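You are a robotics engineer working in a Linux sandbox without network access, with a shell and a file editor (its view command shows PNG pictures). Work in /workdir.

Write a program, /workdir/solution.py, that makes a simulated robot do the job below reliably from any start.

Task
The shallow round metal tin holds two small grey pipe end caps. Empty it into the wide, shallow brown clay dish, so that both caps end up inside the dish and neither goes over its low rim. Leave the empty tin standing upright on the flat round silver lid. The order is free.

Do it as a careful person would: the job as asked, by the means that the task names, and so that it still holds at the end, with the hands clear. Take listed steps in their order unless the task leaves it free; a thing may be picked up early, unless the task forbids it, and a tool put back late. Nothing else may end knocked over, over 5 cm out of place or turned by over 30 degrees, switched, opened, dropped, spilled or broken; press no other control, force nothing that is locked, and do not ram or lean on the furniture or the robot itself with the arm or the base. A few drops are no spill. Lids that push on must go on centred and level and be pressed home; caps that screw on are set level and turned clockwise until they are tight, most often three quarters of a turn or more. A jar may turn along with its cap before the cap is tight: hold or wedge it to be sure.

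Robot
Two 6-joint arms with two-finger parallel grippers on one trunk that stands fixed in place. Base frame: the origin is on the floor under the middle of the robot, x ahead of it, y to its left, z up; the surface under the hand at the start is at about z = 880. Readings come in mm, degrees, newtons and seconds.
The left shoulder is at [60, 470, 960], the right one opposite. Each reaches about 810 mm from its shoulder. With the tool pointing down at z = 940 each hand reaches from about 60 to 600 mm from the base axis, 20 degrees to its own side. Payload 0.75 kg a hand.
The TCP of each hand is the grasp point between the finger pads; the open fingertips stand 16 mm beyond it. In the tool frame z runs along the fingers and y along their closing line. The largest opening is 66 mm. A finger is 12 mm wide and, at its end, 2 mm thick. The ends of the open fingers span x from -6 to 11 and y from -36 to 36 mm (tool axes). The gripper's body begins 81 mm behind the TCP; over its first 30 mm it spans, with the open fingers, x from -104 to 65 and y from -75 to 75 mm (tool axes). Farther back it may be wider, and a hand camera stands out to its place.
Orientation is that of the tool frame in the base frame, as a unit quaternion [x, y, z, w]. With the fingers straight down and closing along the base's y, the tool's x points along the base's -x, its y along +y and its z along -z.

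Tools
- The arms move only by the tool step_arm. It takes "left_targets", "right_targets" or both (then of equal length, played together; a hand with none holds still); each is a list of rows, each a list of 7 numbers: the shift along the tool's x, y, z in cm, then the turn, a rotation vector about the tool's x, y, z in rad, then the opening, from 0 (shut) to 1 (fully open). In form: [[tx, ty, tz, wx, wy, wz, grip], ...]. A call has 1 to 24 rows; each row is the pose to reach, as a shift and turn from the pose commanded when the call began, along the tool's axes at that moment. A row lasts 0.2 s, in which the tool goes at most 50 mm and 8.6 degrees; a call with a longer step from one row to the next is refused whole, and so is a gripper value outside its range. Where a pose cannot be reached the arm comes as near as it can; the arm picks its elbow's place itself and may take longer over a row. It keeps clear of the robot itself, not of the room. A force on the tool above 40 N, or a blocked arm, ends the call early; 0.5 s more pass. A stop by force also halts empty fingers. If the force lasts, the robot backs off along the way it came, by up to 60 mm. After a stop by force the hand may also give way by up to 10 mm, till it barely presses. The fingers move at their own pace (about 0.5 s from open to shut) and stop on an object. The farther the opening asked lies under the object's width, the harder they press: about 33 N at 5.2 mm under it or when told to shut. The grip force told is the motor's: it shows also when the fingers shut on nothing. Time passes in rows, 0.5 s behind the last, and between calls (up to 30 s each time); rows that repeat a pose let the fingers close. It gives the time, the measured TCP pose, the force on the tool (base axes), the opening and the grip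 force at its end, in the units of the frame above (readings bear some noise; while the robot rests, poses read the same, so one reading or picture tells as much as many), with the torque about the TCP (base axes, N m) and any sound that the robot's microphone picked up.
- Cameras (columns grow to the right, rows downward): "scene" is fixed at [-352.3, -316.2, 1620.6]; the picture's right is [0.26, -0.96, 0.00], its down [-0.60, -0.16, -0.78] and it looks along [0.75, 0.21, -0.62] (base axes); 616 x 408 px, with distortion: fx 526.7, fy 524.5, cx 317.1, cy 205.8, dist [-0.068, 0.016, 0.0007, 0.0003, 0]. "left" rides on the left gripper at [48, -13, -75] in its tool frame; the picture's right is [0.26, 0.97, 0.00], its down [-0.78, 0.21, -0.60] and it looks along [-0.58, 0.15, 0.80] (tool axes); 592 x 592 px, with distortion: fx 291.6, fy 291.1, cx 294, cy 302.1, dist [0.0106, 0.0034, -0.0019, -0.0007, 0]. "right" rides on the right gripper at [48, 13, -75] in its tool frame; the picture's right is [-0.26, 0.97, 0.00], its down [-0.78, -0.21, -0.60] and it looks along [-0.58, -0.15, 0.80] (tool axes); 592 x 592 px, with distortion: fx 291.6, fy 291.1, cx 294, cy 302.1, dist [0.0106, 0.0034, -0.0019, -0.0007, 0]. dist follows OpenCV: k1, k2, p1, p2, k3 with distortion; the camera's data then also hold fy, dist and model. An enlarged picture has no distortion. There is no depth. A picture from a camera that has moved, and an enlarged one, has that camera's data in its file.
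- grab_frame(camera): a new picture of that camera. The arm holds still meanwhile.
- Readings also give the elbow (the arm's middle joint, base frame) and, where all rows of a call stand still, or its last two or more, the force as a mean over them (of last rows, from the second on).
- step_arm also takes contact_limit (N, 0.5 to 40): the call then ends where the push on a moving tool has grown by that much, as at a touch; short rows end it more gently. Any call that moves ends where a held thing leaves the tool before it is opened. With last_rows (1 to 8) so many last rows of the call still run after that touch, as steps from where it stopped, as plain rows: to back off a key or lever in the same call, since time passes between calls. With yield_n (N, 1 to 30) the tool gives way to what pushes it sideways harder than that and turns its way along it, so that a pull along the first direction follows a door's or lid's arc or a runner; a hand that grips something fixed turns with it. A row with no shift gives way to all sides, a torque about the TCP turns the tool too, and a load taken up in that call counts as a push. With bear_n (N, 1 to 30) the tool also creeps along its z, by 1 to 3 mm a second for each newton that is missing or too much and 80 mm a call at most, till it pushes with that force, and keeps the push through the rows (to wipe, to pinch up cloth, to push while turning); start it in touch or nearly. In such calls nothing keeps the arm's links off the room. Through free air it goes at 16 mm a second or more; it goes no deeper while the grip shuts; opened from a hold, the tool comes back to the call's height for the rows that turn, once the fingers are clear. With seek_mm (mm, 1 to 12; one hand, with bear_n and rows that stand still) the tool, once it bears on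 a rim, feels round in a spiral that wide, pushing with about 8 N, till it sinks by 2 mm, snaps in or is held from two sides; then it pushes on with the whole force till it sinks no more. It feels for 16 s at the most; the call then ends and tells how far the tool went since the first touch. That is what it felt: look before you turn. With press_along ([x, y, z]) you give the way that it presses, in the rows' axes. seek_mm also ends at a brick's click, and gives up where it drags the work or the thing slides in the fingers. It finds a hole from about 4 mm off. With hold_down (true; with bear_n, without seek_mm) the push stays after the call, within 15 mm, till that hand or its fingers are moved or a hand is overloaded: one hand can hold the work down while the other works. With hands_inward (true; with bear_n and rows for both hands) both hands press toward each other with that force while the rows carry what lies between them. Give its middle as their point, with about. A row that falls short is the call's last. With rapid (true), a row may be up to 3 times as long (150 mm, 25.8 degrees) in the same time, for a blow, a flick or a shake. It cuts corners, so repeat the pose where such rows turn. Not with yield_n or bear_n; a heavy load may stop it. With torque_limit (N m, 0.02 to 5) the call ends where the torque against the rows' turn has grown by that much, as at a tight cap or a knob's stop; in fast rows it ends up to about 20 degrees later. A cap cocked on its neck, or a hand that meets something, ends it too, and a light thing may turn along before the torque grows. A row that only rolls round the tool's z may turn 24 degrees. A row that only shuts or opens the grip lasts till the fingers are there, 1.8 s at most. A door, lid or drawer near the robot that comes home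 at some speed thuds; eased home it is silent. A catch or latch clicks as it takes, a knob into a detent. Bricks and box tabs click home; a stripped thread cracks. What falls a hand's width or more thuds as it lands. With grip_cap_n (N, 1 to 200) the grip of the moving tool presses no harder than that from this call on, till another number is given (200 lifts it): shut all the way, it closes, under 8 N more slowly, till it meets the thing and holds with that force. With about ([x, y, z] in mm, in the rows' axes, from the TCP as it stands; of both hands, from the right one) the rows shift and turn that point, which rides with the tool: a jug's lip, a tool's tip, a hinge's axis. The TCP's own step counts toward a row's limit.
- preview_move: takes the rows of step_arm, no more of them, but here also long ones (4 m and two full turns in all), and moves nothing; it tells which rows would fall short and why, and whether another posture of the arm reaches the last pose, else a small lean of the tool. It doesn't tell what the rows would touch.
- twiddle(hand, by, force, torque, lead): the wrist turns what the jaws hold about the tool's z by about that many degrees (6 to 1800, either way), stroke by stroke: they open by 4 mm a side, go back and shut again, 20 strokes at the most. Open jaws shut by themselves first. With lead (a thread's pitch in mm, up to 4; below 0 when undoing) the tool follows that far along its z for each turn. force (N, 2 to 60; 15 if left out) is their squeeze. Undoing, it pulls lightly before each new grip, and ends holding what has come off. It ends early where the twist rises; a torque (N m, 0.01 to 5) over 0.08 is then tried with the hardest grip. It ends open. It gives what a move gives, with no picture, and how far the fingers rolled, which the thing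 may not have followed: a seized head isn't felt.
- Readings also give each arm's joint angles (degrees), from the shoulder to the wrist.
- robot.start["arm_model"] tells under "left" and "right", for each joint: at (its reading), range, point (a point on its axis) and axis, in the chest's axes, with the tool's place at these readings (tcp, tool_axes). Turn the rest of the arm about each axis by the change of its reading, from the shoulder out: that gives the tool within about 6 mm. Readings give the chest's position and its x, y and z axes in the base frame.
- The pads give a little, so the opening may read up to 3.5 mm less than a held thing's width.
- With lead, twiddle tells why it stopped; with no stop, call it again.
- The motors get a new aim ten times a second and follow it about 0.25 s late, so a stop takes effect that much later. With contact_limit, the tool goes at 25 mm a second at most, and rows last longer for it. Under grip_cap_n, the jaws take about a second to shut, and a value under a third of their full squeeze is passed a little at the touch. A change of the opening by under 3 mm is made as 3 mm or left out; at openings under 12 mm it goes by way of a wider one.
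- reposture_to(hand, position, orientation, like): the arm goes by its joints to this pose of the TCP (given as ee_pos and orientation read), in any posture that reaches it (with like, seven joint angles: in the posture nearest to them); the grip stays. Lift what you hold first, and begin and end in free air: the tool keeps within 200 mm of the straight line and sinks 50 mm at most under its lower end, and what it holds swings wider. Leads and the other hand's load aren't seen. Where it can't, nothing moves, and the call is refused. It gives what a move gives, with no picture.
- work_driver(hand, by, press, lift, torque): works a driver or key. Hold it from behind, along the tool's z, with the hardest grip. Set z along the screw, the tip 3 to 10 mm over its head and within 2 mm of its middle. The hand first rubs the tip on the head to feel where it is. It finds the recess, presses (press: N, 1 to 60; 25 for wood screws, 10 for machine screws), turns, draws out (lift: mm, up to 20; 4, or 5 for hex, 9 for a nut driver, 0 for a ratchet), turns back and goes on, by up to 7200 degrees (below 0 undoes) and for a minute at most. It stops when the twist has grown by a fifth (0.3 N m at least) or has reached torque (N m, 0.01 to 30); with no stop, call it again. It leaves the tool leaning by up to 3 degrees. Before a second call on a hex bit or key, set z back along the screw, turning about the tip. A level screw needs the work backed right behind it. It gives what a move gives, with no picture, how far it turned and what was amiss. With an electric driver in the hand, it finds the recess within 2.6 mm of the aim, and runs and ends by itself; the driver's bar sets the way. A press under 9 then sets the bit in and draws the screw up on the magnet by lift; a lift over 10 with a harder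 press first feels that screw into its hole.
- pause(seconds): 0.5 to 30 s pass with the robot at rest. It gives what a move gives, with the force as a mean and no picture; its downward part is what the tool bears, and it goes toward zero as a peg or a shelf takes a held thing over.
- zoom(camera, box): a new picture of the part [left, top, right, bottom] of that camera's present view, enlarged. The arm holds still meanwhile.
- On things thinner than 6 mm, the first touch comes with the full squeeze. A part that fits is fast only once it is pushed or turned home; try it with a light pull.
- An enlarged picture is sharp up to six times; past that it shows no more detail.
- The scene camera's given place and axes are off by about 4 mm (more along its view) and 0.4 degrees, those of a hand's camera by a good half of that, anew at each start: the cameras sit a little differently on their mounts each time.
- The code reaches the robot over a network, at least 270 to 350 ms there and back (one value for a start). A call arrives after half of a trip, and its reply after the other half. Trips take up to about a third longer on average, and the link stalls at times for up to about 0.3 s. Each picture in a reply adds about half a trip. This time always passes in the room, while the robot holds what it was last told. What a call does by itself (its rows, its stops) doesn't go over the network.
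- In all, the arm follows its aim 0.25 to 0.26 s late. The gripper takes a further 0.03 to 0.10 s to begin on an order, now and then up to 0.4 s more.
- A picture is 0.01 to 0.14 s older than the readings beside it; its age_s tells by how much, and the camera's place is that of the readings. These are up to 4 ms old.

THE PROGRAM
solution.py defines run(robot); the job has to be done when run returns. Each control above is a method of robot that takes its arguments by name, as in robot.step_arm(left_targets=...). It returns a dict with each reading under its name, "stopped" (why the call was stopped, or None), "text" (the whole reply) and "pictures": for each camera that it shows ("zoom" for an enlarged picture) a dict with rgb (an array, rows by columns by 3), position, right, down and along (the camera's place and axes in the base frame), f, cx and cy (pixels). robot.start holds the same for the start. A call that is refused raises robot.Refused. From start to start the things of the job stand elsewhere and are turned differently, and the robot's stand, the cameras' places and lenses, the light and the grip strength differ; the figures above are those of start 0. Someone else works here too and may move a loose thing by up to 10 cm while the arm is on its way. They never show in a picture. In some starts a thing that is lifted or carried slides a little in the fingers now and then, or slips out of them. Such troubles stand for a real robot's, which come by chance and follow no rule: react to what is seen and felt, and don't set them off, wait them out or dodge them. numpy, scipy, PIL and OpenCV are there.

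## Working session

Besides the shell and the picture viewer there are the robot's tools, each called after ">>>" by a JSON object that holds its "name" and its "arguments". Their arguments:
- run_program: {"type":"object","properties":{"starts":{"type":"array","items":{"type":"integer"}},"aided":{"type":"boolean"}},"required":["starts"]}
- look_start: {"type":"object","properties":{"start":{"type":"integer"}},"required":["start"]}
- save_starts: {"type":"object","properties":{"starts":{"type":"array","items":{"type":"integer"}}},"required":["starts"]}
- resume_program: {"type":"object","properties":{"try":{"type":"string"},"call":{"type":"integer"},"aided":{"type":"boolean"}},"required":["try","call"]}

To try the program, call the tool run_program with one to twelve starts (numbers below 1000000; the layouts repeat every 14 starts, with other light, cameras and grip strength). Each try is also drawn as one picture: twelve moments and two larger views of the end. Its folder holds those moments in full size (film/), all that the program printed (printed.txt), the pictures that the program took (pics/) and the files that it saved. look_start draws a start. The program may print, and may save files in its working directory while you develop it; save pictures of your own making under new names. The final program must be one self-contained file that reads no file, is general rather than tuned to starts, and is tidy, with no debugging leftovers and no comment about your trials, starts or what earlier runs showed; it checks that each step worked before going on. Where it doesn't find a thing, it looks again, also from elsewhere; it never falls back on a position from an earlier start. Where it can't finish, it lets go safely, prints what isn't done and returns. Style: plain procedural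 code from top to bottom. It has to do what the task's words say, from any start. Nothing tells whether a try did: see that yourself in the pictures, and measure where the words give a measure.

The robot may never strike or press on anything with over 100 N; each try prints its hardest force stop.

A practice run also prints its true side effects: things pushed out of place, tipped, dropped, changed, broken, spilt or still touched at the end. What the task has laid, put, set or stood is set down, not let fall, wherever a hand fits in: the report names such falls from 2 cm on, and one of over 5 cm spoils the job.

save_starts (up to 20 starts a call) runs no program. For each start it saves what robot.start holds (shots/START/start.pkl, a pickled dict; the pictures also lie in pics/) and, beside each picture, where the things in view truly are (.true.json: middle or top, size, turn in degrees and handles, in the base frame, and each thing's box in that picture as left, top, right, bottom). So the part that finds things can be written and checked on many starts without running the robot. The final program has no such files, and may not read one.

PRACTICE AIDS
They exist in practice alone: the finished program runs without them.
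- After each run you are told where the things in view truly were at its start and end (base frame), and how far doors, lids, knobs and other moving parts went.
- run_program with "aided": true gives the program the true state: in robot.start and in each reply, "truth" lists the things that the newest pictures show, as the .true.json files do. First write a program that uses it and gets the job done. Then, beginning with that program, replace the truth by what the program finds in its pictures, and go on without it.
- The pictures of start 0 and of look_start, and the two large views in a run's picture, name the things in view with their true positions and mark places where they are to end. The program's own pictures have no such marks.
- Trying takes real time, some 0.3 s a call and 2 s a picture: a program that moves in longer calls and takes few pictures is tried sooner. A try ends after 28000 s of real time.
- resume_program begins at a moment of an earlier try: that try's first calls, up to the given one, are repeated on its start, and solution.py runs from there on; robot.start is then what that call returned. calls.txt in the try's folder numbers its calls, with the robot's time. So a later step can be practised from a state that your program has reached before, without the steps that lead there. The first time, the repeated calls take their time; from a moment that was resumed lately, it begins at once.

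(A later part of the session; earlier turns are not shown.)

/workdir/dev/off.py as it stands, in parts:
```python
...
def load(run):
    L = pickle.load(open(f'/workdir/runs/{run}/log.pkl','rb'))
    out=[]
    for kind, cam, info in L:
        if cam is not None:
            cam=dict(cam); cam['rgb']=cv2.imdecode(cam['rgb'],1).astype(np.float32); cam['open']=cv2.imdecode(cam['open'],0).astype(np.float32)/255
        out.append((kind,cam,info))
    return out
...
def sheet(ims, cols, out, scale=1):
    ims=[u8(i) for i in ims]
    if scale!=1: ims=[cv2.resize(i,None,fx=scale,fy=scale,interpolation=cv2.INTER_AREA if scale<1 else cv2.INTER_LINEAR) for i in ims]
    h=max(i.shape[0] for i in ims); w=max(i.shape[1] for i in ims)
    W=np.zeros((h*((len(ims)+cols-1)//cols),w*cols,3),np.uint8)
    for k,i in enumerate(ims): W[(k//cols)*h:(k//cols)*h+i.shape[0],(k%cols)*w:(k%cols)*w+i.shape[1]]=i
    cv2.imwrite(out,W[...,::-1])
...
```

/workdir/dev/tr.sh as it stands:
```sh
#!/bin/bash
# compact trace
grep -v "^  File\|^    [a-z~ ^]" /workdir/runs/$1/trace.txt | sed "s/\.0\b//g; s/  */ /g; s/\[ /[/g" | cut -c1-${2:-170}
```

>>> {"name": "run_program", "arguments": {"starts": [15,16,23,25,26,27,35,38,40,43], "aided": true}}

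```text
start 15: the program ran to its end; ended at 91 s after 48 calls; force stops 0; side effects: none; picture: runs/008_start15/film.png
truly, at the start (base frame, mm): pipe end cap middle [560.0, -150.0, 893.0], turned -90.0 degrees; clay dish middle [560.0, -310.0, 898.0], turned -90.0 degrees; pipe end cap middle [560.0, -190.0, 893.0], turned -90.0 degrees; pad tin middle [560.0, -170.0, 895.0], turned -90.0 degrees; tin lid middle [544.0, -63.0, 882.0], turned -1.0 degrees; duct tape middle [436.0, -7.0, 905.0], turned -90.0 degrees; forty millimetre deck screw middle [412.0, -85.0, 883.0], turned -72.0 degrees; forty millimetre deck screw middle [455.0, -80.0, 883.0], turned -5.0 degrees; forty millimetre deck screw middle [418.0, -361.0, 883.0], turned -60.0 degrees; forty millimetre deck screw middle [466.0, -343.0, 883.0], turned -20.0 degrees; drip emitter middle [596.0, 69.0, 890.0], turned -90.0 degrees; pole clamp middle [653.0, -55.0, 1059.0], turned -90.0 degrees; motor oil can middle [555.0, -515.0, 1047.0], turned -94.0 degrees
truly, at the end (base frame, mm): pipe end cap middle [520.0, -337.0, 893.0], turned 132.0 degrees; clay dish middle [560.0, -310.0, 898.0], turned -90.0 degrees; pipe end cap middle [510.0, -317.0, 893.0], turned 157.0 degrees; pad tin middle [546.0, -62.0, 899.0], turned -42.0 degrees; tin lid middle [544.0, -63.0, 882.0], turned -1.0 degrees; forty millimetre deck screw middle [466.0, -343.0, 883.0], turned -20.0 degrees; forty millimetre deck screw middle [418.0, -361.0, 883.0], turned -60.0 degrees; rusty nipple middle [659.0, -204.0, 894.0], turned -102.0 degrees; motor oil can middle [555.0, -515.0, 1047.0], turned -94.0 degrees; black hose middle [738.0, -345.0, 913.0]; corroded flat bar middle [721.0, -190.0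, 912.0], turned -102.0 degrees; old pipe middle [714.0, -188.0, 892.0], turned -89.0 degrees; sprinkler base middle [740.0, -393.0, 931.0], turned -90.0 degrees; duct tape middle [436.0, -7.0, 905.0], turned -90.0 degrees; corroded pipe middle [741.0, -195.0, 891.0], turned -89.0 degrees; coffee maker stop button middle [771.0, -230.0, 1112.0], slid to -0.0 (shut 0.0, open 4.0)
truly, parts that move: brew button slides from 0 (shut) to 4 (open) mm: -0 at the start, -0 to -0 on the way, -0 at the end; coffee maker stop button slides from 0 (shut) to 4 (open) mm: -0 at the start, -0 to -0 on the way, -0 at the end

start 16: the program ran to its end; ended at 97 s after 51 calls; force stops 0; side effects: none; picture: runs/008_start16/film.png
truly, at the start (base frame, mm): pipe end cap middle [560.0, -150.0, 893.0], turned -90.0 degrees; clay dish middle [560.0, -310.0, 898.0], turned -90.0 degrees; pipe end cap middle [560.0, -190.0, 893.0], turned -90.0 degrees; pad tin middle [560.0, -170.0, 895.0], turned -90.0 degrees; tin lid middle [543.0, -66.0, 882.0], turned -8.0 degrees; forty millimetre deck screw middle [418.0, -361.0, 883.0], turned -60.0 degrees; forty millimetre deck screw middle [466.0, -343.0, 883.0], turned -20.0 degrees; duct tape middle [436.0, -7.0, 905.0], turned -90.0 degrees; tap spout middle [732.0, 569.0, 976.0], turned to -40.0 degrees (shut -60.0, open 60.0); pole clamp middle [653.0, -55.0, 1059.0], turned -90.0 degrees; motor oil can middle [555.0, -515.0, 1047.0], turned -94.0 degrees; rusty nipple middle [659.0, -204.0, 894.0], turned -102.0 degrees; tap lever middle [826.0, 472.0, 998.0], turned to -0.0 degrees (shut 0.0, open 30.0)
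truly, at the end (base frame, mm): pipe end cap middle [534.0, -350.0, 896.0], turned 15.0 degrees; clay dish middle [560.0, -310.0, 898.0], turned -90.0 degrees; pipe end cap middle [516.0, -334.0, 895.0], turned -54.0 degrees; pad tin middle [544.0, -65.0, 899.0], turned -28.0 degrees; forty millimetre deck screw middle [466.0, -343.0, 883.0], turned -20.0 degrees; forty millimetre deck screw middle [418.0, -361.0, 883.0], turned -60.0 degrees; rusty nipple middle [659.0, -204.0, 894.0], turned -102.0 degrees; motor oil can middle [555.0, -515.0, 1047.0], turned -94.0 degrees; black hose middle [738.0, -345.0, 913.0]; corroded flat bar middle [721.0, -190.0, 912.0], turned -102.0 degrees; sprinkler base middle [740.0, -393.0, 931.0], turned -90.0 degrees; old pipe middle [714.0, -188.0, 892.0], turned -89.0 degrees; coffee maker stop button middle [771.0, -230.0, 1112.0], slid to -0.0 (shut 0.0, open 4.0); corroded pipe middle [741.0, -195.0, 891.0], turned -89.0 degrees; forty millimetre deck screw middle [455.0, -80.0, 883.0], turned -5.0 degrees; brew button middle [773.0, -190.0, 1112.0], slid to -0.0 (shut 0.0, open 4.0)
truly, parts that move: tap spout turns from -60 (shut) to 60 (open) degrees: -40 at the start, -40 to -40 on the way, -40 at the end; tap lever turns from 0 (shut) to 30 (open) degrees: -0 at the start, -0 to -0 on the way, -0 at the end; brew button slides from 0 (shut) to 4 (open) mm: -0 at the start, -0 to -0 on the way, -0 at the end; coffee maker stop button slides from 0 (shut) to 4 (open) mm: -0 at the start, -0 to -0 on the way, -0 at the end

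start 23: the program ran to its end; ended at 106 s after 55 calls; force stops 0; side effects: none; picture: runs/008_start23/film.png
truly, at the start (base frame, mm): pipe end cap middle [482.0, -142.0, 893.0], turned -79.0 degrees; clay dish middle [510.0, -310.0, 898.0], turned -90.0 degrees; pipe end cap middle [490.0, -182.0, 893.0], turned -79.0 degrees; pad tin middle [486.0, -162.0, 895.0], turned -79.0 degrees; tin lid middle [494.0, -37.0, 882.0], turned 172.0 degrees; forty millimetre deck screw middle [368.0, -361.0, 883.0], turned -60.0 degrees; forty millimetre deck screw middle [416.0, -343.0, 883.0], turned -20.0 degrees; motor oil can middle [505.0, -515.0, 1047.0], turned -94.0 degrees; forty millimetre deck screw middle [362.0, -85.0, 883.0], turned -72.0 degrees; forty millimetre deck screw middle [405.0, -80.0, 883.0], turned -5.0 degrees; duct tape middle [386.0, -7.0, 905.0], turned -90.0 degrees; pole clamp middle [603.0, -55.0, 1059.0], turned -90.0 degrees; rusty nipple middle [609.0, -204.0, 894.0], turned -102.0 degrees; coffee maker stop button middle [721.0, -230.0, 1112.0], slid to -0.0 (shut 0.0, open 4.0); tap spout middle [682.0, 569.0, 976.0], turned to -40.0 degrees (shut -60.0, open 60.0); brew button middle [723.0, -190.0, 1112.0], slid to -0.0 (shut 0.0, open 4.0)
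truly, at the end (base frame, mm): pipe end cap middle [491.0, -359.0, 896.0], turned 17.0 degrees; clay dish middle [510.0, -310.0, 898.0], turned -90.0 degrees; pipe end cap middle [458.0, -314.0, 896.0], turned -74.0 degrees; pad tin middle [492.0, -36.0, 899.0], turned -21.0 degrees; forty millimetre deck screw middle [416.0, -343.0, 883.0], turned -20.0 degrees; forty millimetre deck screw middle [368.0, -361.0, 883.0], turned -60.0 degrees; rusty nipple middle [609.0, -204.0, 894.0], turned -102.0 degrees; motor oil can middle [505.0, -515.0, 1047.0], turned -94.0 degrees; black hose middle [688.0, -346.0, 913.0]; corroded flat bar middle [671.0, -190.0, 912.0], turned -102.0 degrees; sprinkler base middle [690.0, -393.0, 931.0], turned -90.0 degrees; old pipe middle [664.0, -188.0, 892.0], turned -89.0 degrees; coffee maker stop button middle [721.0, -230.0, 1112.0], slid to -0.0 (shut 0.0, open 4.0); corroded pipe middle [691.0, -195.0, 891.0], turned -89.0 degrees; forty millimetre deck screw middle [405.0, -80.0, 883.0], turned -5.0 degrees; brew button middle [723.0, -190.0, 1112.0], slid to -0.0 (shut 0.0, open 4.0)
truly, parts that move: coffee maker stop button slides from 0 (shut) to 4 (open) mm: -0 at the start, -0 to -0 on the way, -0 at the end; tap spout turns from -60 (shut) to 60 (open) degrees: -40 at the start, -40 to -40 on the way, -40 at the end; brew button slides from 0 (shut) to 4 (open) mm: -0 at the start, -0 to -0 on the way, -0 at the end

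start 25: the program ran to its end; ended at 100 s after 50 calls; force stops 0; side effects: none; picture: runs/008_start25/film.png
truly, at the start (base frame, mm): pipe end cap middle [460.0, -200.0, 893.0], turned -90.0 degrees; clay dish middle [460.0, -360.0, 898.0], turned -90.0 degrees; pipe end cap middle [460.0, -240.0, 893.0], turned -90.0 degrees; pad tin middle [460.0, -220.0, 895.0], turned -90.0 degrees; tin lid middle [448.0, -68.0, 882.0], turned -93.0 degrees; forty millimetre deck screw middle [318.0, -411.0, 883.0], turned -60.0 degrees; motor oil can middle [455.0, -565.0, 1047.0], turned -94.0 degrees; forty millimetre deck screw middle [366.0, -393.0, 883.0], turned -20.0 degrees; forty millimetre deck screw middle [312.0, -135.0, 883.0], turned -72.0 degrees; tap spout middle [632.0, 519.0, 976.0], turned to -40.0 degrees (shut -60.0, open 60.0); forty millimetre deck screw middle [355.0, -130.0, 883.0], turned -5.0 degrees; rusty nipple middle [559.0, -254.0, 894.0], turned -102.0 degrees; coffee maker stop button middle [671.0, -280.0, 1112.0], slid to -0.0 (shut 0.0, open 4.0); pole clamp middle [553.0, -105.0, 1059.0], turned -90.0 degrees; brew button middle [673.0, -240.0, 1112.0], slid to -0.0 (shut 0.0, open 4.0); duct tape middle [336.0, -57.0, 905.0], turned -90.0 degrees
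truly, at the end (base frame, mm): pipe end cap middle [428.0, -396.0, 893.0], turned 40.0 degrees; clay dish middle [460.0, -360.0, 898.0], turned -90.0 degrees; pipe end cap middle [413.0, -379.0, 895.0], turned 124.0 degrees; pad tin middle [448.0, -63.0, 899.0], turned -35.0 degrees; forty millimetre deck screw middle [366.0, -393.0, 883.0], turned -20.0 degrees; forty millimetre deck screw middle [318.0, -411.0, 883.0], turned -60.0 degrees; rusty nipple middle [559.0, -254.0, 894.0], turned -102.0 degrees; motor oil can middle [455.0, -565.0, 1047.0], turned -94.0 degrees; black hose middle [638.0, -396.0, 913.0]; corroded flat bar middle [621.0, -240.0, 912.0], turned -102.0 degrees; old pipe middle [614.0, -238.0, 892.0], turned -89.0 degrees; sprinkler base middle [640.0, -443.0, 931.0], turned -90.0 degrees; coffee maker stop button middle [671.0, -280.0, 1112.0], slid to -0.0 (shut 0.0, open 4.0); corroded pipe middle [641.0, -245.0, 891.0], turned -89.0 degrees; forty millimetre deck screw middle [355.0, -130.0, 883.0], turned -5.0 degrees; brew button middle [673.0, -240.0, 1112.0], slid to -0.0 (shut 0.0, open 4.0)
truly, parts that move: tap spout turns from -60 (shut) to 60 (open) degrees: -40 at the start, -40 to -40 on the way, -40 at the end; coffee maker stop button slides from 0 (shut) to 4 (open) mm: -0 at the start, -0 to -0 on the way, -0 at the end; brew button slides from 0 (shut) to 4 (open) mm: -0 at the start, -0 to -0 on the way, -0 at the end

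start 26: the program ran to its end; ended at 99 s after 52 calls; force stops 0; side effects: none; picture: runs/008_start26/film.png
truly, at the start (base frame, mm): pipe end cap middle [460.0, -150.0, 893.0], turned -90.0 degrees; clay dish middle [460.0, -310.0, 898.0], turned -90.0 degrees; pipe end cap middle [460.0, -190.0, 893.0], turned -90.0 degrees; pad tin middle [460.0, -170.0, 895.0], turned -90.0 degrees; tin lid middle [440.0, -37.0, 882.0], turned 86.0 degrees; duct tape middle [336.0, -7.0, 905.0], turned -90.0 degrees; forty millimetre deck screw middle [318.0, -361.0, 883.0], turned -60.0 degrees; forty millimetre deck screw middle [366.0, -343.0, 883.0], turned -20.0 degrees; motor oil can middle [455.0, -515.0, 1047.0], turned -94.0 degrees; forty millimetre deck screw middle [312.0, -85.0, 883.0], turned -72.0 degrees; forty millimetre deck screw middle [355.0, -80.0, 883.0], turned -5.0 degrees; pole clamp middle [553.0, -55.0, 1059.0], turned -90.0 degrees; drip emitter middle [496.0, 69.0, 890.0], turned -90.0 degrees; rusty nipple middle [559.0, -204.0, 894.0], turned -102.0 degrees; coffee maker stop button middle [671.0, -230.0, 1112.0], slid to -0.0 (shut 0.0, open 4.0); black hose middle [638.0, -346.0, 913.0]
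truly, at the end (base frame, mm): pipe end cap middle [419.0, -344.0, 896.0], turned 169.0 degrees; clay dish middle [460.0, -310.0, 898.0], turned -90.0 degrees; pipe end cap middle [424.0, -294.0, 895.0], turned -168.0 degrees; pad tin middle [439.0, -36.0, 899.0], turned -13.0 degrees; tin lid middle [440.0, -37.0, 882.0], turned 86.0 degrees; forty millimetre deck screw middle [366.0, -343.0, 883.0], turned -20.0 degrees; forty millimetre deck screw middle [318.0, -361.0, 883.0], turned -60.0 degrees; rusty nipple middle [559.0, -204.0, 894.0], turned -102.0 degrees; duct tape middle [336.0, -7.0, 905.0], turned -90.0 degrees; motor oil can middle [455.0, -515.0, 1047.0], turned -94.0 degrees; black hose middle [638.0, -346.0, 913.0]; corroded flat bar middle [621.0, -190.0, 912.0], turned -102.0 degrees; old pipe middle [614.0, -188.0, 892.0], turned -89.0 degrees; sprinkler base middle [640.0, -393.0, 931.0], turned -90.0 degrees; forty millimetre deck screw middle [312.0, -85.0, 883.0], turned -72.0 degrees; forty millimetre deck screw middle [355.0, -80.0, 883.0], turned -5.0 degrees
truly, parts that move: coffee maker stop button slides from 0 (shut) to 4 (open) mm: -0 at the start, -0 to -0 on the way, -0 at the end; brew button slides from 0 (shut) to 4 (open) mm: -0 at the start, -0 to -0 on the way, -0 at the end

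start 27: the program ran to its end; ended at 100 s after 50 calls; force stops 0; side effects: none; picture: runs/008_start27/film.png
truly, at the start (base frame, mm): pipe end cap middle [460.0, -150.0, 893.0], turned -90.0 degrees; clay dish middle [460.0, -310.0, 898.0], turned -90.0 degrees; pipe end cap middle [460.0, -190.0, 893.0], turned -90.0 degrees; pad tin middle [460.0, -170.0, 895.0], turned -90.0 degrees; tin lid middle [441.0, -42.0, 882.0], turned 87.0 degrees; duct tape middle [336.0, -7.0, 905.0], turned -90.0 degrees; forty millimetre deck screw middle [318.0, -361.0, 883.0], turned -60.0 degrees; forty millimetre deck screw middle [366.0, -343.0, 883.0], turned -20.0 degrees; forty millimetre deck screw middle [312.0, -85.0, 883.0], turned -72.0 degrees; forty millimetre deck screw middle [355.0, -80.0, 883.0], turned -5.0 degrees; motor oil can middle [455.0, -515.0, 1047.0], turned -94.0 degrees; pole clamp middle [553.0, -55.0, 1059.0], turned -90.0 degrees; drip emitter middle [496.0, 69.0, 890.0], turned -90.0 degrees; rusty nipple middle [559.0, -204.0, 894.0], turned -102.0 degrees; coffee maker stop button middle [671.0, -230.0, 1112.0], slid to -0.0 (shut 0.0, open 4.0); brew button middle [673.0, -190.0, 1112.0], slid to -0.0 (shut 0.0, open 4.0)
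truly, at the end (base frame, mm): pipe end cap middle [418.0, -337.0, 893.0], turned 69.0 degrees; clay dish middle [460.0, -310.0, 898.0], turned -90.0 degrees; pipe end cap middle [410.0, -315.0, 893.0], turned 67.0 degrees; pad tin middle [443.0, -43.0, 899.0], turned -19.0 degrees; tin lid middle [441.0, -42.0, 882.0], turned 87.0 degrees; forty millimetre deck screw middle [366.0, -343.0, 883.0], turned -20.0 degrees; rusty nipple middle [559.0, -204.0, 894.0], turned -102.0 degrees; forty millimetre deck screw middle [318.0, -361.0, 883.0], turned -60.0 degrees; duct tape middle [336.0, -7.0, 905.0], turned -90.0 degrees; motor oil can middle [455.0, -515.0, 1047.0], turned -94.0 degrees; black hose middle [638.0, -346.0, 913.0]; sprinkler base middle [640.0, -393.0, 931.0], turned -90.0 degrees; corroded flat bar middle [621.0, -190.0, 912.0], turned -102.0 degrees; old pipe middle [614.0, -188.0, 892.0], turned -89.0 degrees; coffee maker stop button middle [671.0, -230.0, 1112.0], slid to -0.0 (shut 0.0, open 4.0); forty millimetre deck screw middle [312.0, -85.0, 883.0], turned -72.0 degrees
truly, parts that move: coffee maker stop button slides from 0 (shut) to 4 (open) mm: -0 at the start, -0 to -0 on the way, -0 at the end; brew button slides from 0 (shut) to 4 (open) mm: -0 at the start, -0 to -0 on the way, -0 at the end

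start 35: the program ran to its end; ended at 97 s after 52 calls; force stops 0; side effects: none; picture: runs/008_start35/film.png
truly, at the start (base frame, mm): pipe end cap middle [460.0, -150.0, 893.0], turned -90.0 degrees; clay dish middle [460.0, -310.0, 898.0], turned -90.0 degrees; pipe end cap middle [460.0, -190.0, 893.0], turned -90.0 degrees; pad tin middle [460.0, -170.0, 895.0], turned -90.0 degrees; tin lid middle [448.0, -40.0, 882.0], turned -91.0 degrees; forty millimetre deck screw middle [366.0, -343.0, 883.0], turned -20.0 degrees; forty millimetre deck screw middle [318.0, -361.0, 883.0], turned -60.0 degrees; motor oil can middle [455.0, -515.0, 1047.0], turned -94.0 degrees; tap spout middle [632.0, 569.0, 976.0], turned to -40.0 degrees (shut -60.0, open 60.0); rusty nipple middle [559.0, -204.0, 894.0], turned -102.0 degrees; forty millimetre deck screw middle [312.0, -85.0, 883.0], turned -72.0 degrees; forty millimetre deck screw middle [355.0, -80.0, 883.0], turned -5.0 degrees; coffee maker stop button middle [671.0, -230.0, 1112.0], slid to -0.0 (shut 0.0, open 4.0); pole clamp middle [553.0, -55.0, 1059.0], turned -90.0 degrees; tap lever middle [726.0, 472.0, 998.0], turned to -0.0 degrees (shut 0.0, open 30.0); brew button middle [673.0, -190.0, 1112.0], slid to -0.0 (shut 0.0, open 4.0)
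truly, at the end (base frame, mm): pipe end cap middle [436.0, -336.0, 893.0], turned 73.0 degrees; clay dish middle [460.0, -310.0, 898.0], turned -90.0 degrees; pipe end cap middle [431.0, -315.0, 893.0], turned 64.0 degrees; pad tin middle [447.0, -39.0, 899.0], turned -16.0 degrees; forty millimetre deck screw middle [366.0, -343.0, 883.0], turned -20.0 degrees; forty millimetre deck screw middle [318.0, -361.0, 883.0], turned -60.0 degrees; rusty nipple middle [559.0, -204.0, 894.0], turned -102.0 degrees; motor oil can middle [455.0, -515.0, 1047.0], turned -94.0 degrees; black hose middle [638.0, -346.0, 913.0]; corroded flat bar middle [621.0, -190.0, 912.0], turned -102.0 degrees; sprinkler base middle [640.0, -393.0, 931.0], turned -90.0 degrees; old pipe middle [614.0, -188.0, 892.0], turned -89.0 degrees; coffee maker stop button middle [671.0, -230.0, 1112.0], slid to -0.0 (shut 0.0, open 4.0); corroded pipe middle [641.0, -195.0, 891.0], turned -89.0 degrees; forty millimetre deck screw middle [355.0, -80.0, 883.0], turned -5.0 degrees; pole clamp middle [553.0, -55.0, 1059.0], turned -90.0 degrees
truly, parts that move: tap spout turns from -60 (shut) to 60 (open) degrees: -40 at the start, -40 to -40 on the way, -40 at the end; coffee maker stop button slides from 0 (shut) to 4 (open) mm: -0 at the start, -0 to -0 on the way, -0 at the end; tap lever turns from 0 (shut) to 30 (open) degrees: -0 at the start, -0 to -0 on the way, -0 at the end; brew button slides from 0 (shut) to 4 (open) mm: -0 at the start, -0 to -0 on the way, -0 at the end

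start 38: the program ran to its end; ended at 101 s after 54 calls; force stops 0; side effects: none; picture: runs/008_start38/film.png
truly, at the start (base frame, mm): pipe end cap middle [460.0, -150.0, 893.0], turned -90.0 degrees; clay dish middle [460.0, -310.0, 898.0], turned -90.0 degrees; pipe end cap middle [460.0, -190.0, 893.0], turned -90.0 degrees; pad tin middle [460.0, -170.0, 895.0], turned -90.0 degrees; tin lid middle [452.0, -45.0, 882.0], turned -179.0 degrees; forty millimetre deck screw middle [318.0, -361.0, 883.0], turned -60.0 degrees; forty millimetre deck screw middle [366.0, -343.0, 883.0], turned -20.0 degrees; tap spout middle [632.0, 569.0, 976.0], turned to -40.0 degrees (shut -60.0, open 60.0); motor oil can middle [455.0, -515.0, 1047.0], turned -94.0 degrees; forty millimetre deck screw middle [312.0, -85.0, 883.0], turned -72.0 degrees; forty millimetre deck screw middle [355.0, -80.0, 883.0], turned -5.0 degrees; rusty nipple middle [559.0, -204.0, 894.0], turned -102.0 degrees; tap lever middle [726.0, 472.0, 998.0], turned to -0.0 degrees (shut 0.0, open 30.0); duct tape middle [336.0, -7.0, 905.0], turned -90.0 degrees; pole clamp middle [553.0, -55.0, 1059.0], turned -90.0 degrees; coffee maker stop button middle [671.0, -230.0, 1112.0], slid to -0.0 (shut 0.0, open 4.0)
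truly, at the end (base frame, mm): pipe end cap middle [588.0, -229.0, 889.0], turned -122.0 degrees; clay dish middle [460.0, -310.0, 898.0], turned -90.0 degrees; pipe end cap middle [428.0, -267.0, 895.0], turned -108.0 degrees; pad tin middle [452.0, -47.0, 899.0], turned -21.0 degrees; forty millimetre deck screw middle [366.0, -343.0, 883.0], turned -20.0 degrees; forty millimetre deck screw middle [318.0, -361.0, 883.0], turned -60.0 degrees; rusty nipple middle [559.0, -204.0, 894.0], turned -102.0 degrees; motor oil can middle [455.0, -515.0, 1047.0], turned -94.0 degrees; black hose middle [638.0, -345.0, 913.0]; corroded flat bar middle [621.0, -190.0, 912.0], turned -102.0 degrees; sprinkler base middle [640.0, -393.0, 931.0], turned -90.0 degrees; old pipe middle [614.0, -188.0, 892.0], turned -89.0 degrees; coffee maker stop button middle [671.0, -230.0, 1112.0], slid to -0.0 (shut 0.0, open 4.0); corroded pipe middle [641.0, -195.0, 891.0], turned -89.0 degrees; forty millimetre deck screw middle [355.0, -80.0, 883.0], turned -5.0 degrees; brew button middle [673.0, -190.0, 1112.0], slid to -0.0 (shut 0.0, open 4.0)
truly, parts that move: tap spout turns from -60 (shut) to 60 (open) degrees: -40 at the start, -40 to -40 on the way, -40 at the end; tap lever turns from 0 (shut) to 30 (open) degrees: -0 at the start, -0 to -0 on the way, -0 at the end; coffee maker stop button slides from 0 (shut) to 4 (open) mm: -0 at the start, -0 to -0 on the way, -0 at the end; brew button slides from 0 (shut) to 4 (open) mm: -0 at the start, -0 to -0 on the way, -0 at the end

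start 40: the program ran to its end; ended at 97 s after 49 calls; force stops 0; side effects: none; picture: runs/008_start40/film.png
truly, at the start (base frame, mm): pipe end cap middle [460.0, -150.0, 893.0], turned -90.0 degrees; clay dish middle [460.0, -310.0, 898.0], turned -90.0 degrees; pipe end cap middle [460.0, -190.0, 893.0], turned -90.0 degrees; pad tin middle [460.0, -170.0, 895.0], turned -90.0 degrees; tin lid middle [440.0, -37.0, 882.0], turned 86.0 degrees; duct tape middle [336.0, -7.0, 905.0], turned -90.0 degrees; forty millimetre deck screw middle [366.0, -343.0, 883.0], turned -20.0 degrees; forty millimetre deck screw middle [318.0, -361.0, 883.0], turned -60.0 degrees; forty millimetre deck screw middle [312.0, -85.0, 883.0], turned -72.0 degrees; forty millimetre deck screw middle [355.0, -80.0, 883.0], turned -5.0 degrees; motor oil can middle [455.0, -515.0, 1047.0], turned -94.0 degrees; pole clamp middle [553.0, -55.0, 1059.0], turned -90.0 degrees; rusty nipple middle [559.0, -204.0, 894.0], turned -102.0 degrees; drip emitter middle [496.0, 69.0, 890.0], turned -90.0 degrees; coffee maker stop button middle [671.0, -230.0, 1112.0], slid to -0.0 (shut 0.0, open 4.0); brew button middle [673.0, -190.0, 1112.0], slid to -0.0 (shut 0.0, open 4.0)
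truly, at the end (base frame, mm): pipe end cap middle [435.0, -324.0, 893.0], turned 81.0 degrees; clay dish middle [460.0, -310.0, 898.0], turned -90.0 degrees; pipe end cap middle [410.0, -318.0, 893.0], turned 59.0 degrees; pad tin middle [439.0, -33.0, 899.0], turned -13.0 degrees; tin lid middle [440.0, -37.0, 882.0], turned 86.0 degrees; forty millimetre deck screw middle [366.0, -343.0, 883.0], turned -20.0 degrees; forty millimetre deck screw middle [318.0, -361.0, 883.0], turned -60.0 degrees; rusty nipple middle [559.0, -204.0, 894.0], turned -102.0 degrees; duct tape middle [336.0, -7.0, 905.0], turned -90.0 degrees; motor oil can middle [455.0, -515.0, 1047.0], turned -94.0 degrees; black hose middle [638.0, -346.0, 913.0]; corroded flat bar middle [621.0, -190.0, 912.0], turned -102.0 degrees; sprinkler base middle [640.0, -393.0, 931.0], turned -90.0 degrees; old pipe middle [614.0, -188.0, 892.0], turned -89.0 degrees; forty millimetre deck screw middle [312.0, -85.0, 883.0], turned -72.0 degrees; forty millimetre deck screw middle [355.0, -80.0, 883.0], turned -5.0 degrees
truly, parts that move: coffee maker stop button slides from 0 (shut) to 4 (open) mm: -0 at the start, -0 to -0 on the way, -0 at the end; brew button slides from 0 (shut) to 4 (open) mm: -0 at the start, -0 to -0 on the way, -0 at the end

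start 43: the program ran to its end; ended at 94 s after 49 calls; force stops 0; side effects: none; picture: runs/008_start43/film.png
truly, at the start (base frame, mm): pipe end cap middle [560.0, -150.0, 893.0], turned -90.0 degrees; clay dish middle [560.0, -310.0, 898.0], turned -90.0 degrees; pipe end cap middle [560.0, -190.0, 893.0], turned -90.0 degrees; pad tin middle [560.0, -170.0, 895.0], turned -90.0 degrees; tin lid middle [544.0, -63.0, 882.0], turned -1.0 degrees; duct tape middle [436.0, -7.0, 905.0], turned -90.0 degrees; forty millimetre deck screw middle [418.0, -361.0, 883.0], turned -60.0 degrees; forty millimetre deck screw middle [466.0, -343.0, 883.0], turned -20.0 degrees; forty millimetre deck screw middle [412.0, -85.0, 883.0], turned -72.0 degrees; forty millimetre deck screw middle [455.0, -80.0, 883.0], turned -5.0 degrees; motor oil can middle [555.0, -515.0, 1047.0], turned -94.0 degrees; drip emitter middle [596.0, 69.0, 890.0], turned -90.0 degrees; pole clamp middle [653.0, -55.0, 1059.0], turned -90.0 degrees; rusty nipple middle [659.0, -204.0, 894.0], turned -102.0 degrees; corroded flat bar middle [721.0, -190.0, 912.0], turned -102.0 degrees; coffee maker stop button middle [771.0, -230.0, 1112.0], slid to -0.0 (shut 0.0, open 4.0)
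truly, at the end (base frame, mm): pipe end cap middle [546.0, -312.0, 893.0], turned 43.0 degrees; clay dish middle [560.0, -310.0, 898.0], turned -90.0 degrees; pipe end cap middle [516.0, -311.0, 893.0], turned 103.0 degrees; pad tin middle [544.0, -64.0, 899.0], turned -19.0 degrees; tin lid middle [544.0, -63.0, 882.0], turned -1.0 degrees; forty millimetre deck screw middle [466.0, -343.0, 883.0], turned -20.0 degrees; forty millimetre deck screw middle [418.0, -361.0, 883.0], turned -60.0 degrees; rusty nipple middle [659.0, -204.0, 894.0], turned -102.0 degrees; motor oil can middle [555.0, -515.0, 1047.0], turned -94.0 degrees; black hose middle [738.0, -345.0, 913.0]; corroded flat bar middle [721.0, -190.0, 912.0], turned -102.0 degrees; old pipe middle [714.0, -188.0, 892.0], turned -89.0 degrees; sprinkler base middle [740.0, -393.0, 931.0], turned -90.0 degrees; duct tape middle [436.0, -7.0, 905.0], turned -90.0 degrees; corroded pipe middle [741.0, -195.0, 891.0], turned -89.0 degrees; coffee maker stop button middle [771.0, -230.0, 1112.0], slid to -0.0 (shut 0.0, open 4.0)
truly, parts that move: coffee maker stop button slides from 0 (shut) to 4 (open) mm: -0 at the start, -0 to -0 on the way, -0 at the end; brew button slides from 0 (shut) to 4 (open) mm: -0 at the start, -0 to -0 on the way, -0 at the end
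```

```bash
cd /workdir
cp dev/main.py dev/main_008.py; dev/tr.sh 008_start38 200 | sed -n '/== pour/,/== set_down/p'
```

```text
== pour call 20 t 32.5
 look #7 True [('cap', [551, -176, 932], 125), ('cap', [443, -150, 920], 120), ('tin', [462, -175, 928], 15)]
 rim [0.41, 0.76] mid [456. -178.8 927.6] tilt 14.6 [('tin', [462, -175, 928], 15)]
 held True [4.1 -0.3 -4.4 -1.1 -14.4 -0.1]
 find dish 2 [454. -314. 917.] 0.75 next 0.29 [('dish', [460, -310, 898], 0)]
 move c23 t38 [422.1 -206.6 967.7] err [-0.4 0.4 0.2 -0.2 -0. -0.1] op 2.9 Fz -10.2 q [53. 20. 90. -43. 75. -81.]
 move c24 t42 [470.9 -253.9 980.3] err [-0. 0.7 -2.6 0.2 0. -0.1] op 2.9 Fz 3 q [29. 17. 82. -2. 72. -4.]
 look #9 True [('cap', [588, -229, 889], 180), ('cap', [475, -289, 945], 146), ('tin', [501, -288, 964], 34)]
 rim [0.45, 0.61] mid [495. -292.5 961.5] tilt 33.8 [('tin', [501, -288, 964], 34)]
 held True [4.1 -0.2 -5.5 0.6 -16.1 0.1]
 find dish 2 [455. -314. 917.] 0.45 next 0.12 [('dish', [460, -310, 898], 0)]
 move c27 t49 [434.1 -273.4 968.2] err [-1.6 -0.4 1.3 -0.2 -0.4 0.5] op 2.9 Fz -2.7 q [28. -4. 136. -2. -12. -3.]
 move c28 t53 [407.6 -284.9 972.3] err [-0.8 1.9 0.9 -0.2 0.1 1.1] op 2.9 Fz 7.4 q [27. 13. 152. -2. -79. -5.]
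 move c30 t58 [468.8 -254.7 970.9] err [-0. 1.6 -0.9 -1.3 -0.5 -0.2] op 2.2 Fz -6.4 q [29. 13. 91. -2. 60. -3.]
 move c31 t60 [467.9 -255.2 987. ] err [-0.9 1. 1.3 0.1 0.1 0.3] op 2.2 Fz -10.2 q [29. 13. 89. -2. 63. -3.]
 look #11 True [('cap', [588, -229, 889], 180), ('cap', [428, -267, 895], 90), ('tin', [501, -288, 972], 35)]
== stand_on_lid call 32 t 60
 stance 32 lean 24
 move c34 t68 [383.6 -140. 972. ] err [-0.7 0. -1.8 0.1 -0.2 -0.4] op 2.2 Fz 0.7 q [49. 10. 98. -10. 50. -164.]
 look #13 True [('cap', [588, -229, 889], 180), ('cap', [428, -267, 895], 90), ('tin', [370, -96, 956], 5)]
 rim [0.39, 0.35] mid [363.8 -97. 952.8] tilt 1.6 [('tin', [370, -96, 956], 5)]
 held True [4.2 1.5 -6.6 0.2 -17.4 0. ]
 find lid 2 [446. -50. 884.] 0.68 next 0.01 [('lid', [452, -45, 882], 0)]
 move c37 t74 [464.3 -91.8 972.4] err [-0.6 0.7 -2.1 0.2 0. 0.5] op 2.2 Fz -7 q [45. 27. 71. -7. 61. -170.]
 move c38 t76 [467.2 -92.3 940.3] err [2.3 0.3 -0.3 -0.2 0.1 -0.4] op 2.2 Fz 7 q [45. 29. 75. -8. 55. -169.]
 look #15 True [('cap', [588, -229, 889], 180), ('cap', [428, -267, 895], 90), ('tin', [453, -47, 923], 3)]
 rim [0.39, 0.26] mid [446.7 -49.4 921.3] tilt 2.2 [('tin', [452, -48, 923], 3)]
 held True [3.1 0.9 -6. -0.1 -19.5 -0. ]
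== set_down call 40 t 75.8
```

View /workdir/runs/008_start38/film.png

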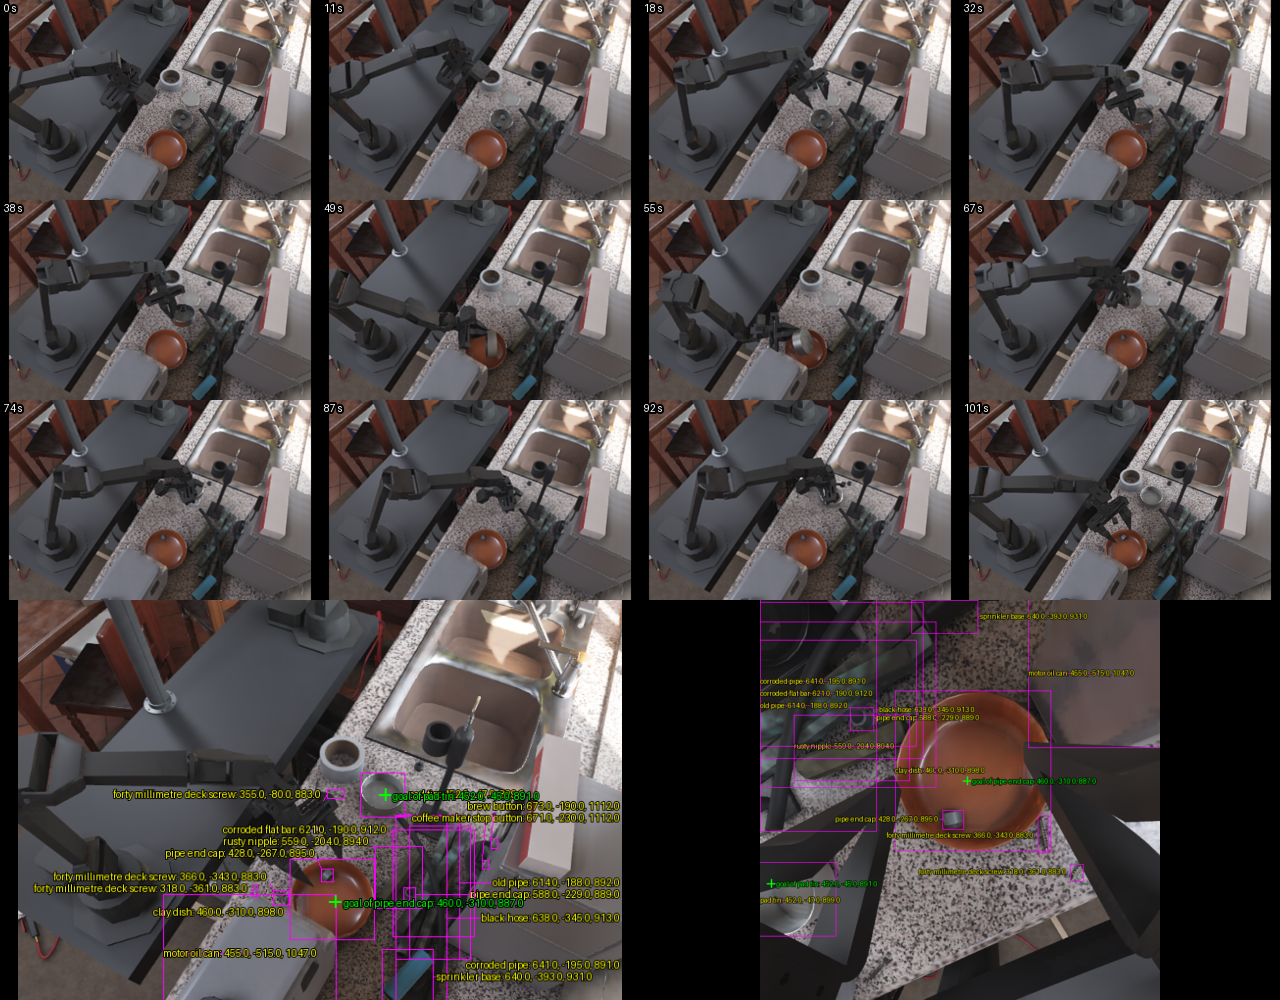

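```bash
cd /workdir && dev/tr.sh 008_start38 200 | sed -n '/== grip_tin/,/== pour/p'; sed -n 14,23p runs/008_start38/calls.txt | cut -c1-200; for r in runs/00[678]*; do echo $r $(grep -A3 "== pour" $r/trace.txt | grep look | sed 's/\.0//g') $(grep -B1 "== pour" $r/trace.txt | grep -o "op [0-9.]*"); done; cd dev; python3 - <<'EOF'
from off import *
L=load('008_start38')
sheet([L[k][1]['rgb'] for k in (5,6,7)],3,'/tmp/a.png')
EOF
```

```text
== grip_tin call 13 t 19.1
 stance -38 lean 40
 move c14 t23 [425.6 -206. 977.5] err [2. 1.3 1.8 0.6 -0.4 0.2] op 50 Fz 5.1 q [53. 20. 89. -43. 77. -82.]
 look #5 True [('cap', [460, -150, 893], 0), ('cap', [460, -190, 893], 0), ('tin', [460, -170, 895], 0)]
 find tin 1 [455. -174. 910.] 0.73 next 0.00 [('tin', [460, -170, 895], 0)]
 find dish 1 [453. -314. 917.] 0.79 next 0.16 [('dish', [460, -310, 898], 0)]
 move c16 t26 [424. -207.7 929.5] err [0.2 -1. -0.1 0.3 -0. -0.2] op 18 Fz 7.6 q [53. 23. 93. -45. 71. -77.]
 look #6 True [('cap', [460, -150, 893], 0), ('cap', [460, -190, 893], 0), ('tin', [460, -170, 895], 0)]
 find tin 1 [453. -174. 910.] 0.79 next 0.16 [('tin', [460, -170, 895], 0)]
 move c18 t29 [424.1 -206.2 905.9] err [1.6 1. 0.2 -0.3 0.2 -0.2] op 18 Fz 5.8 q [53. 25. 95. -45. 68. -74.]
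 move c20 t32 [421. -208.1 942.4] err [-1.5 -0.9 -3.3 -0.7 0.5 0.5] op 3.1 Fz -9.1 q [53. 21. 92. -44. 73. -79.]
== pour call 20 t 32.5
14 22.7 s step_arm
15 23.0 s grab_frame
16 25.8 s step_arm
17 26.1 s grab_frame
18 28.9 s step_arm
19 30.6 s step_arm
20 32.5 s step_arm
21 32.8 s grab_frame
22 34.0 s zoom
23 37.6 s step_arm
runs/006_start1 look #7 True [('cap', [557, -151, 930], 0), ('cap', [557, -192, 930], 0), ('tin', [557, -172, 932], 0)] op 5.1
runs/006_start10 look #7 False [('cap', [453, -148, 933], 2), ('cap', [457, -191, 932], 2), ('tin', [456, -170, 935], 2)] op 3.9
runs/006_start4 look #7 True [('cap', [446, -150, 934], 5), ('cap', [456, -193, 934], 5), ('tin', [457, -172, 937], 5)] op 3.4
runs/006_start7 look #7 False [('cap', [449, -148, 941], 4), ('cap', [457, -190, 939], 4), ('tin', [455, -168, 942], 4)] op 3.6
runs/007_start14 look #7 True [('cap', [369, -139, 942], 6), ('cap', [364, -178, 938], 6), ('tin', [367, -159, 942], 6)] op 3.9
runs/007_start15
runs/007_start16
runs/007_start17 look #7 True [('cap', [473, -146, 934], 1), ('cap', [470, -186, 934], 1), ('tin', [472, -165, 936], 1)] op 5.6
runs/007_start19 look #7 True [('cap', [456, -204, 933], 0), ('cap', [457, -244, 933], 0), ('tin', [456, -224, 935], 0)] op 5.0
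runs/007_start20 look #7 True [('cap', [336, -201, 939], 3), ('cap', [337, -242, 937], 3), ('tin', [337, -222, 940], 3)] op 3.5
runs/007_start22 look #7 True [('cap', [452, -151, 934], 2), ('cap', [456, -192, 934], 2), ('tin', [456, -171, 936], 2)] op 4.6
runs/007_start23
runs/008_start15 look #7 True [('cap', [560, -149, 930], 0), ('cap', [560, -190, 930], 0), ('tin', [560, -169, 932], 0)] op 4.0
runs/008_start16 look #7 True [('cap', [558, -150, 932], 1), ('cap', [559, -190, 932], 1), ('tin', [558, -170, 934], 1)] op 4.4
runs/008_start23 look #7 True [('cap', [479, -145, 934], 1), ('cap', [489, -184, 933], 1), ('tin', [482, -163, 936], 1)] op 4.6
runs/008_start25 look #7 True [('cap', [455, -199, 933], 3), ('cap', [457, -239, 933], 3), ('tin', [457, -219, 935], 3)] op 4.1
runs/008_start26 look #7 True [('cap', [450, -144, 938], 4), ('cap', [459, -189, 936], 4), ('tin', [457, -169, 939], 4)] op 3.3
runs/008_start27 look #7 False [('cap', [456, -152, 931], 5), ('cap', [456, -193, 932], 5), ('tin', [457, -171, 933], 5)] op 4.0
runs/008_start35 look #7 False [('cap', [458, -149, 938], 2), ('cap', [459, -189, 937], 2), ('tin', [459, -169, 940], 2)] op 3.7
runs/008_start38 look #7 True [('cap', [551, -176, 932], 125), ('cap', [443, -150, 920], 120), ('tin', [462, -175, 928], 15)] op 3.1
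runs/008_start40 look #7 True [('cap', [449, -148, 938], 3), ('cap', [457, -188, 937], 3), ('tin', [455, -168, 939], 3)] op 3.6
runs/008_start43 look #7 True [('cap', [563, -150, 935], 5), ('cap', [560, -190, 933], 5), ('tin', [560, -170, 936], 5)] op 3.5
```

View /tmp/a.png

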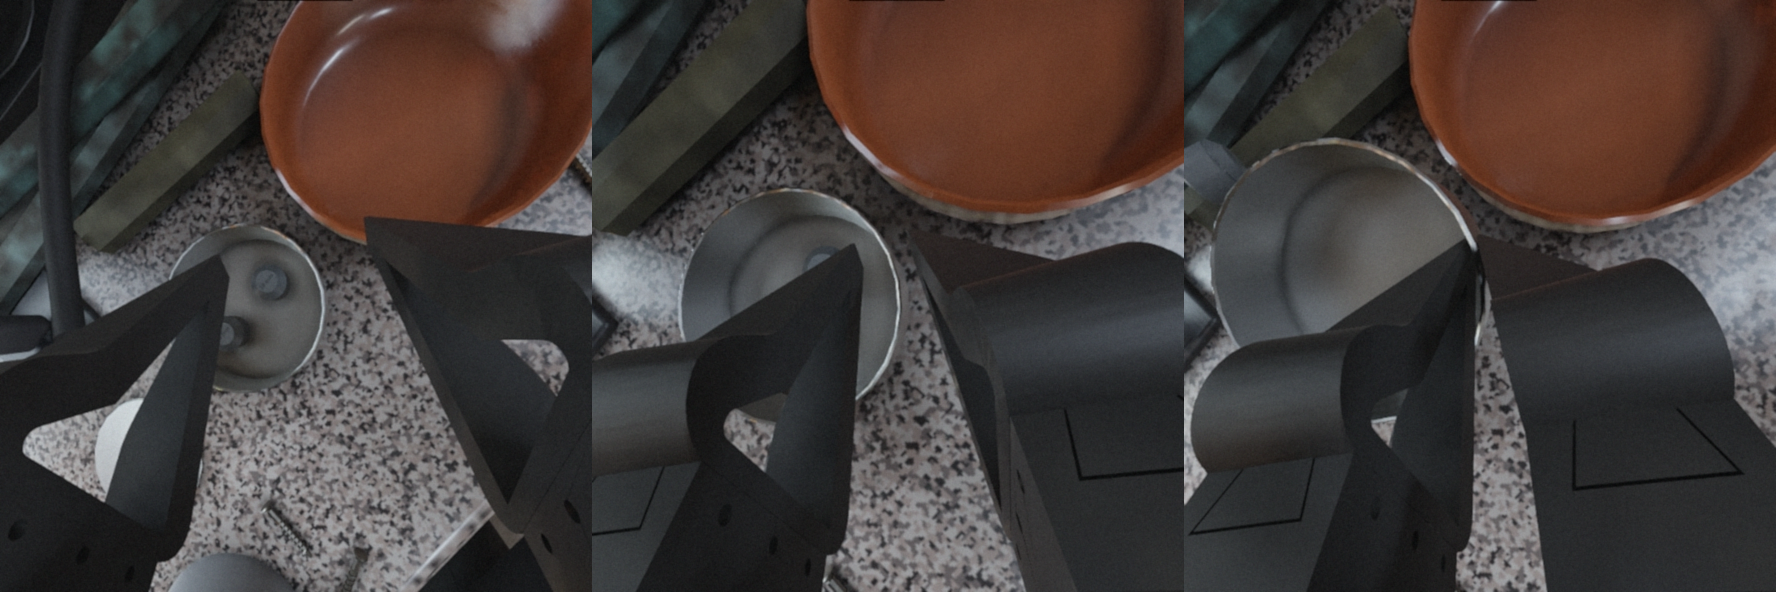

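```bash
cd /workdir && cat > dev/e5.py <<'EOF'
import numpy as np
from scipy.spatial.transform import Rotation
FORCE = None
def run(robot):
    R = Rotation.from_quat(robot.start['right_orientation']).as_matrix()
    def rows(dz, n, g=0.0, extra=1):
        r = [[*(R.T @ [0, 0, dz * (k + 1) / n / 10]).tolist(), 0, 0, 0, g] for k in range(n)]
        return r + r[-1:] * extra
    out = []
    def rep(tag, r):
        t = robot.grab_frame(camera='right')['truth']
        out.append('%s t%.1f op%.1f F%.0f %s' % (tag, r['clock'], r['right_opening'], r['right_finger_force'], ' '.join('%d,%d,%d/%d' % (*x['centre'], x['tilt']) for x in t if x['name'] in ('pad tin', 'pipe end cap'))))
    k = {'grip_cap_n': FORCE} if FORCE else {}
    rep('shut', robot.step_arm(right_targets=rows(0, 3), **k))
    rep('lift', robot.step_arm(right_targets=rows(55, 5)))
    rep('wait', robot.pause(seconds=1))
    for i in range(3):
        rep('up', robot.step_arm(right_targets=rows(50, 10)))
        rep('down', robot.step_arm(right_targets=rows(-50, 10)))
    print('\n'.join(out))
EOF
cp dev/e5.py solution.py
```

```text
(no output)
```

>>> {"name": "resume_program", "arguments": {"try": "008_start38", "call": 18, "aided": true}}

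```text
start 38: the program ran to its end; ended at 55 s after 18 calls; force stops 0; side effects: pad tin is still touched; picture: runs/009_start38/film.png
truly, at the start (base frame, mm): pipe end cap middle [460.0, -150.0, 893.0], turned -90.0 degrees; clay dish middle [460.0, -310.0, 898.0], turned -90.0 degrees; pipe end cap middle [460.0, -190.0, 893.0], turned -90.0 degrees; pad tin middle [460.0, -170.0, 895.0], turned -90.0 degrees; tin lid middle [452.0, -45.0, 882.0], turned -179.0 degrees; forty millimetre deck screw middle [318.0, -361.0, 883.0], turned -60.0 degrees; forty millimetre deck screw middle [366.0, -343.0, 883.0], turned -20.0 degrees; tap spout middle [632.0, 569.0, 976.0], turned to -40.0 degrees (shut -60.0, open 60.0); motor oil can middle [455.0, -515.0, 1047.0], turned -94.0 degrees; forty millimetre deck screw middle [312.0, -85.0, 883.0], turned -72.0 degrees; forty millimetre deck screw middle [355.0, -80.0, 883.0], turned -5.0 degrees; rusty nipple middle [559.0, -204.0, 894.0], turned -102.0 degrees; tap lever middle [726.0, 472.0, 998.0], turned to -0.0 degrees (shut 0.0, open 30.0); duct tape middle [336.0, -7.0, 905.0], turned -90.0 degrees; pole clamp middle [553.0, -55.0, 1059.0], turned -90.0 degrees; coffee maker stop button middle [671.0, -230.0, 1112.0], slid to -0.0 (shut 0.0, open 4.0)
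truly, at the end (base frame, mm): pipe end cap middle [446.0, -155.0, 893.0], turned -87.0 degrees; clay dish middle [460.0, -310.0, 898.0], turned -90.0 degrees; pipe end cap middle [449.0, -177.0, 893.0], turned -96.0 degrees; pad tin middle [443.0, -187.0, 895.0], turned -91.0 degrees; tin lid middle [452.0, -45.0, 882.0], turned -179.0 degrees; rusty nipple middle [559.0, -204.0, 894.0], turned -102.0 degrees; forty millimetre deck screw middle [366.0, -343.0, 883.0], turned -20.0 degrees; old pipe middle [614.0, -188.0, 892.0], turned -89.0 degrees; corroded flat bar middle [621.0, -190.0, 912.0], turned -102.0 degrees; forty millimetre deck screw middle [318.0, -361.0, 883.0], turned -60.0 degrees; corroded pipe middle [641.0, -195.0, 891.0], turned -89.0 degrees; duct tape middle [336.0, -7.0, 905.0], turned -90.0 degrees; pole clamp middle [553.0, -55.0, 1059.0], turned -90.0 degrees; black hose middle [638.0, -345.0, 913.0]; drip emitter middle [496.0, 69.0, 890.0], turned -90.0 degrees; sprinkler base middle [640.0, -393.0, 931.0], turned -90.0 degrees
truly, parts that move: tap spout turns from -60 (shut) to 60 (open) degrees: -40 at the start, -40 to -40 on the way, -40 at the end; tap lever turns from 0 (shut) to 30 (open) degrees: -0 at the start, -0 to -0 on the way, -0 at the end; coffee maker stop button slides from 0 (shut) to 4 (open) mm: -0 at the start, -0 to -0 on the way, -0 at the end; brew button slides from 0 (shut) to 4 (open) mm: -0 at the start, -0 to -0 on the way, -0 at the end
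shut t30.6 op4.1 F33 456,-149,894/1 459,-189,894/1 458,-169,896/1
lift t33.1 op4.1 F33 452,-153,925/1 455,-193,925/1 454,-172,927/1
wait t35.4 op0.0 F26 459,-148,893/0 462,-171,893/0 456,-180,895/0
up t37.0 op0.0 F26 459,-148,893/0 462,-171,893/0 456,-180,895/0
down t40.5 op0.0 F26 459,-148,893/0 462,-171,893/0 456,-180,895/0
up t44.0 op0.0 F26 453,-151,893/0 456,-174,893/0 450,-183,895/0
down t47.4 op0.0 F26 452,-151,893/1 456,-174,893/1 450,-184,895/1
up t50.9 op0.0 F26 446,-155,893/0 449,-177,893/0 443,-187,895/0
down t54.4 op0.0 F26 446,-155,893/0 449,-177,893/0 443,-187,895/0
```

```bash
cd /workdir && sed -i 's/^FORCE = None/FORCE = 10/; s/for i in range(3):/for i in range(2):/' dev/e5.py && cp dev/e5.py solution.py; grep -n "right_opening\|stopped" runs/009_start38/calls.txt | head -3; sed -n 17,26p runs/009_start38/calls.txt
```

```text
17 26.1 s grab_frame
18 28.9 s step_arm
19 30.6 s step_arm
20 30.9 s grab_frame
21 33.1 s step_arm
22 33.4 s grab_frame
23 35.4 s pause
24 35.7 s grab_frame
25 37.0 s step_arm
26 37.3 s grab_frame
```

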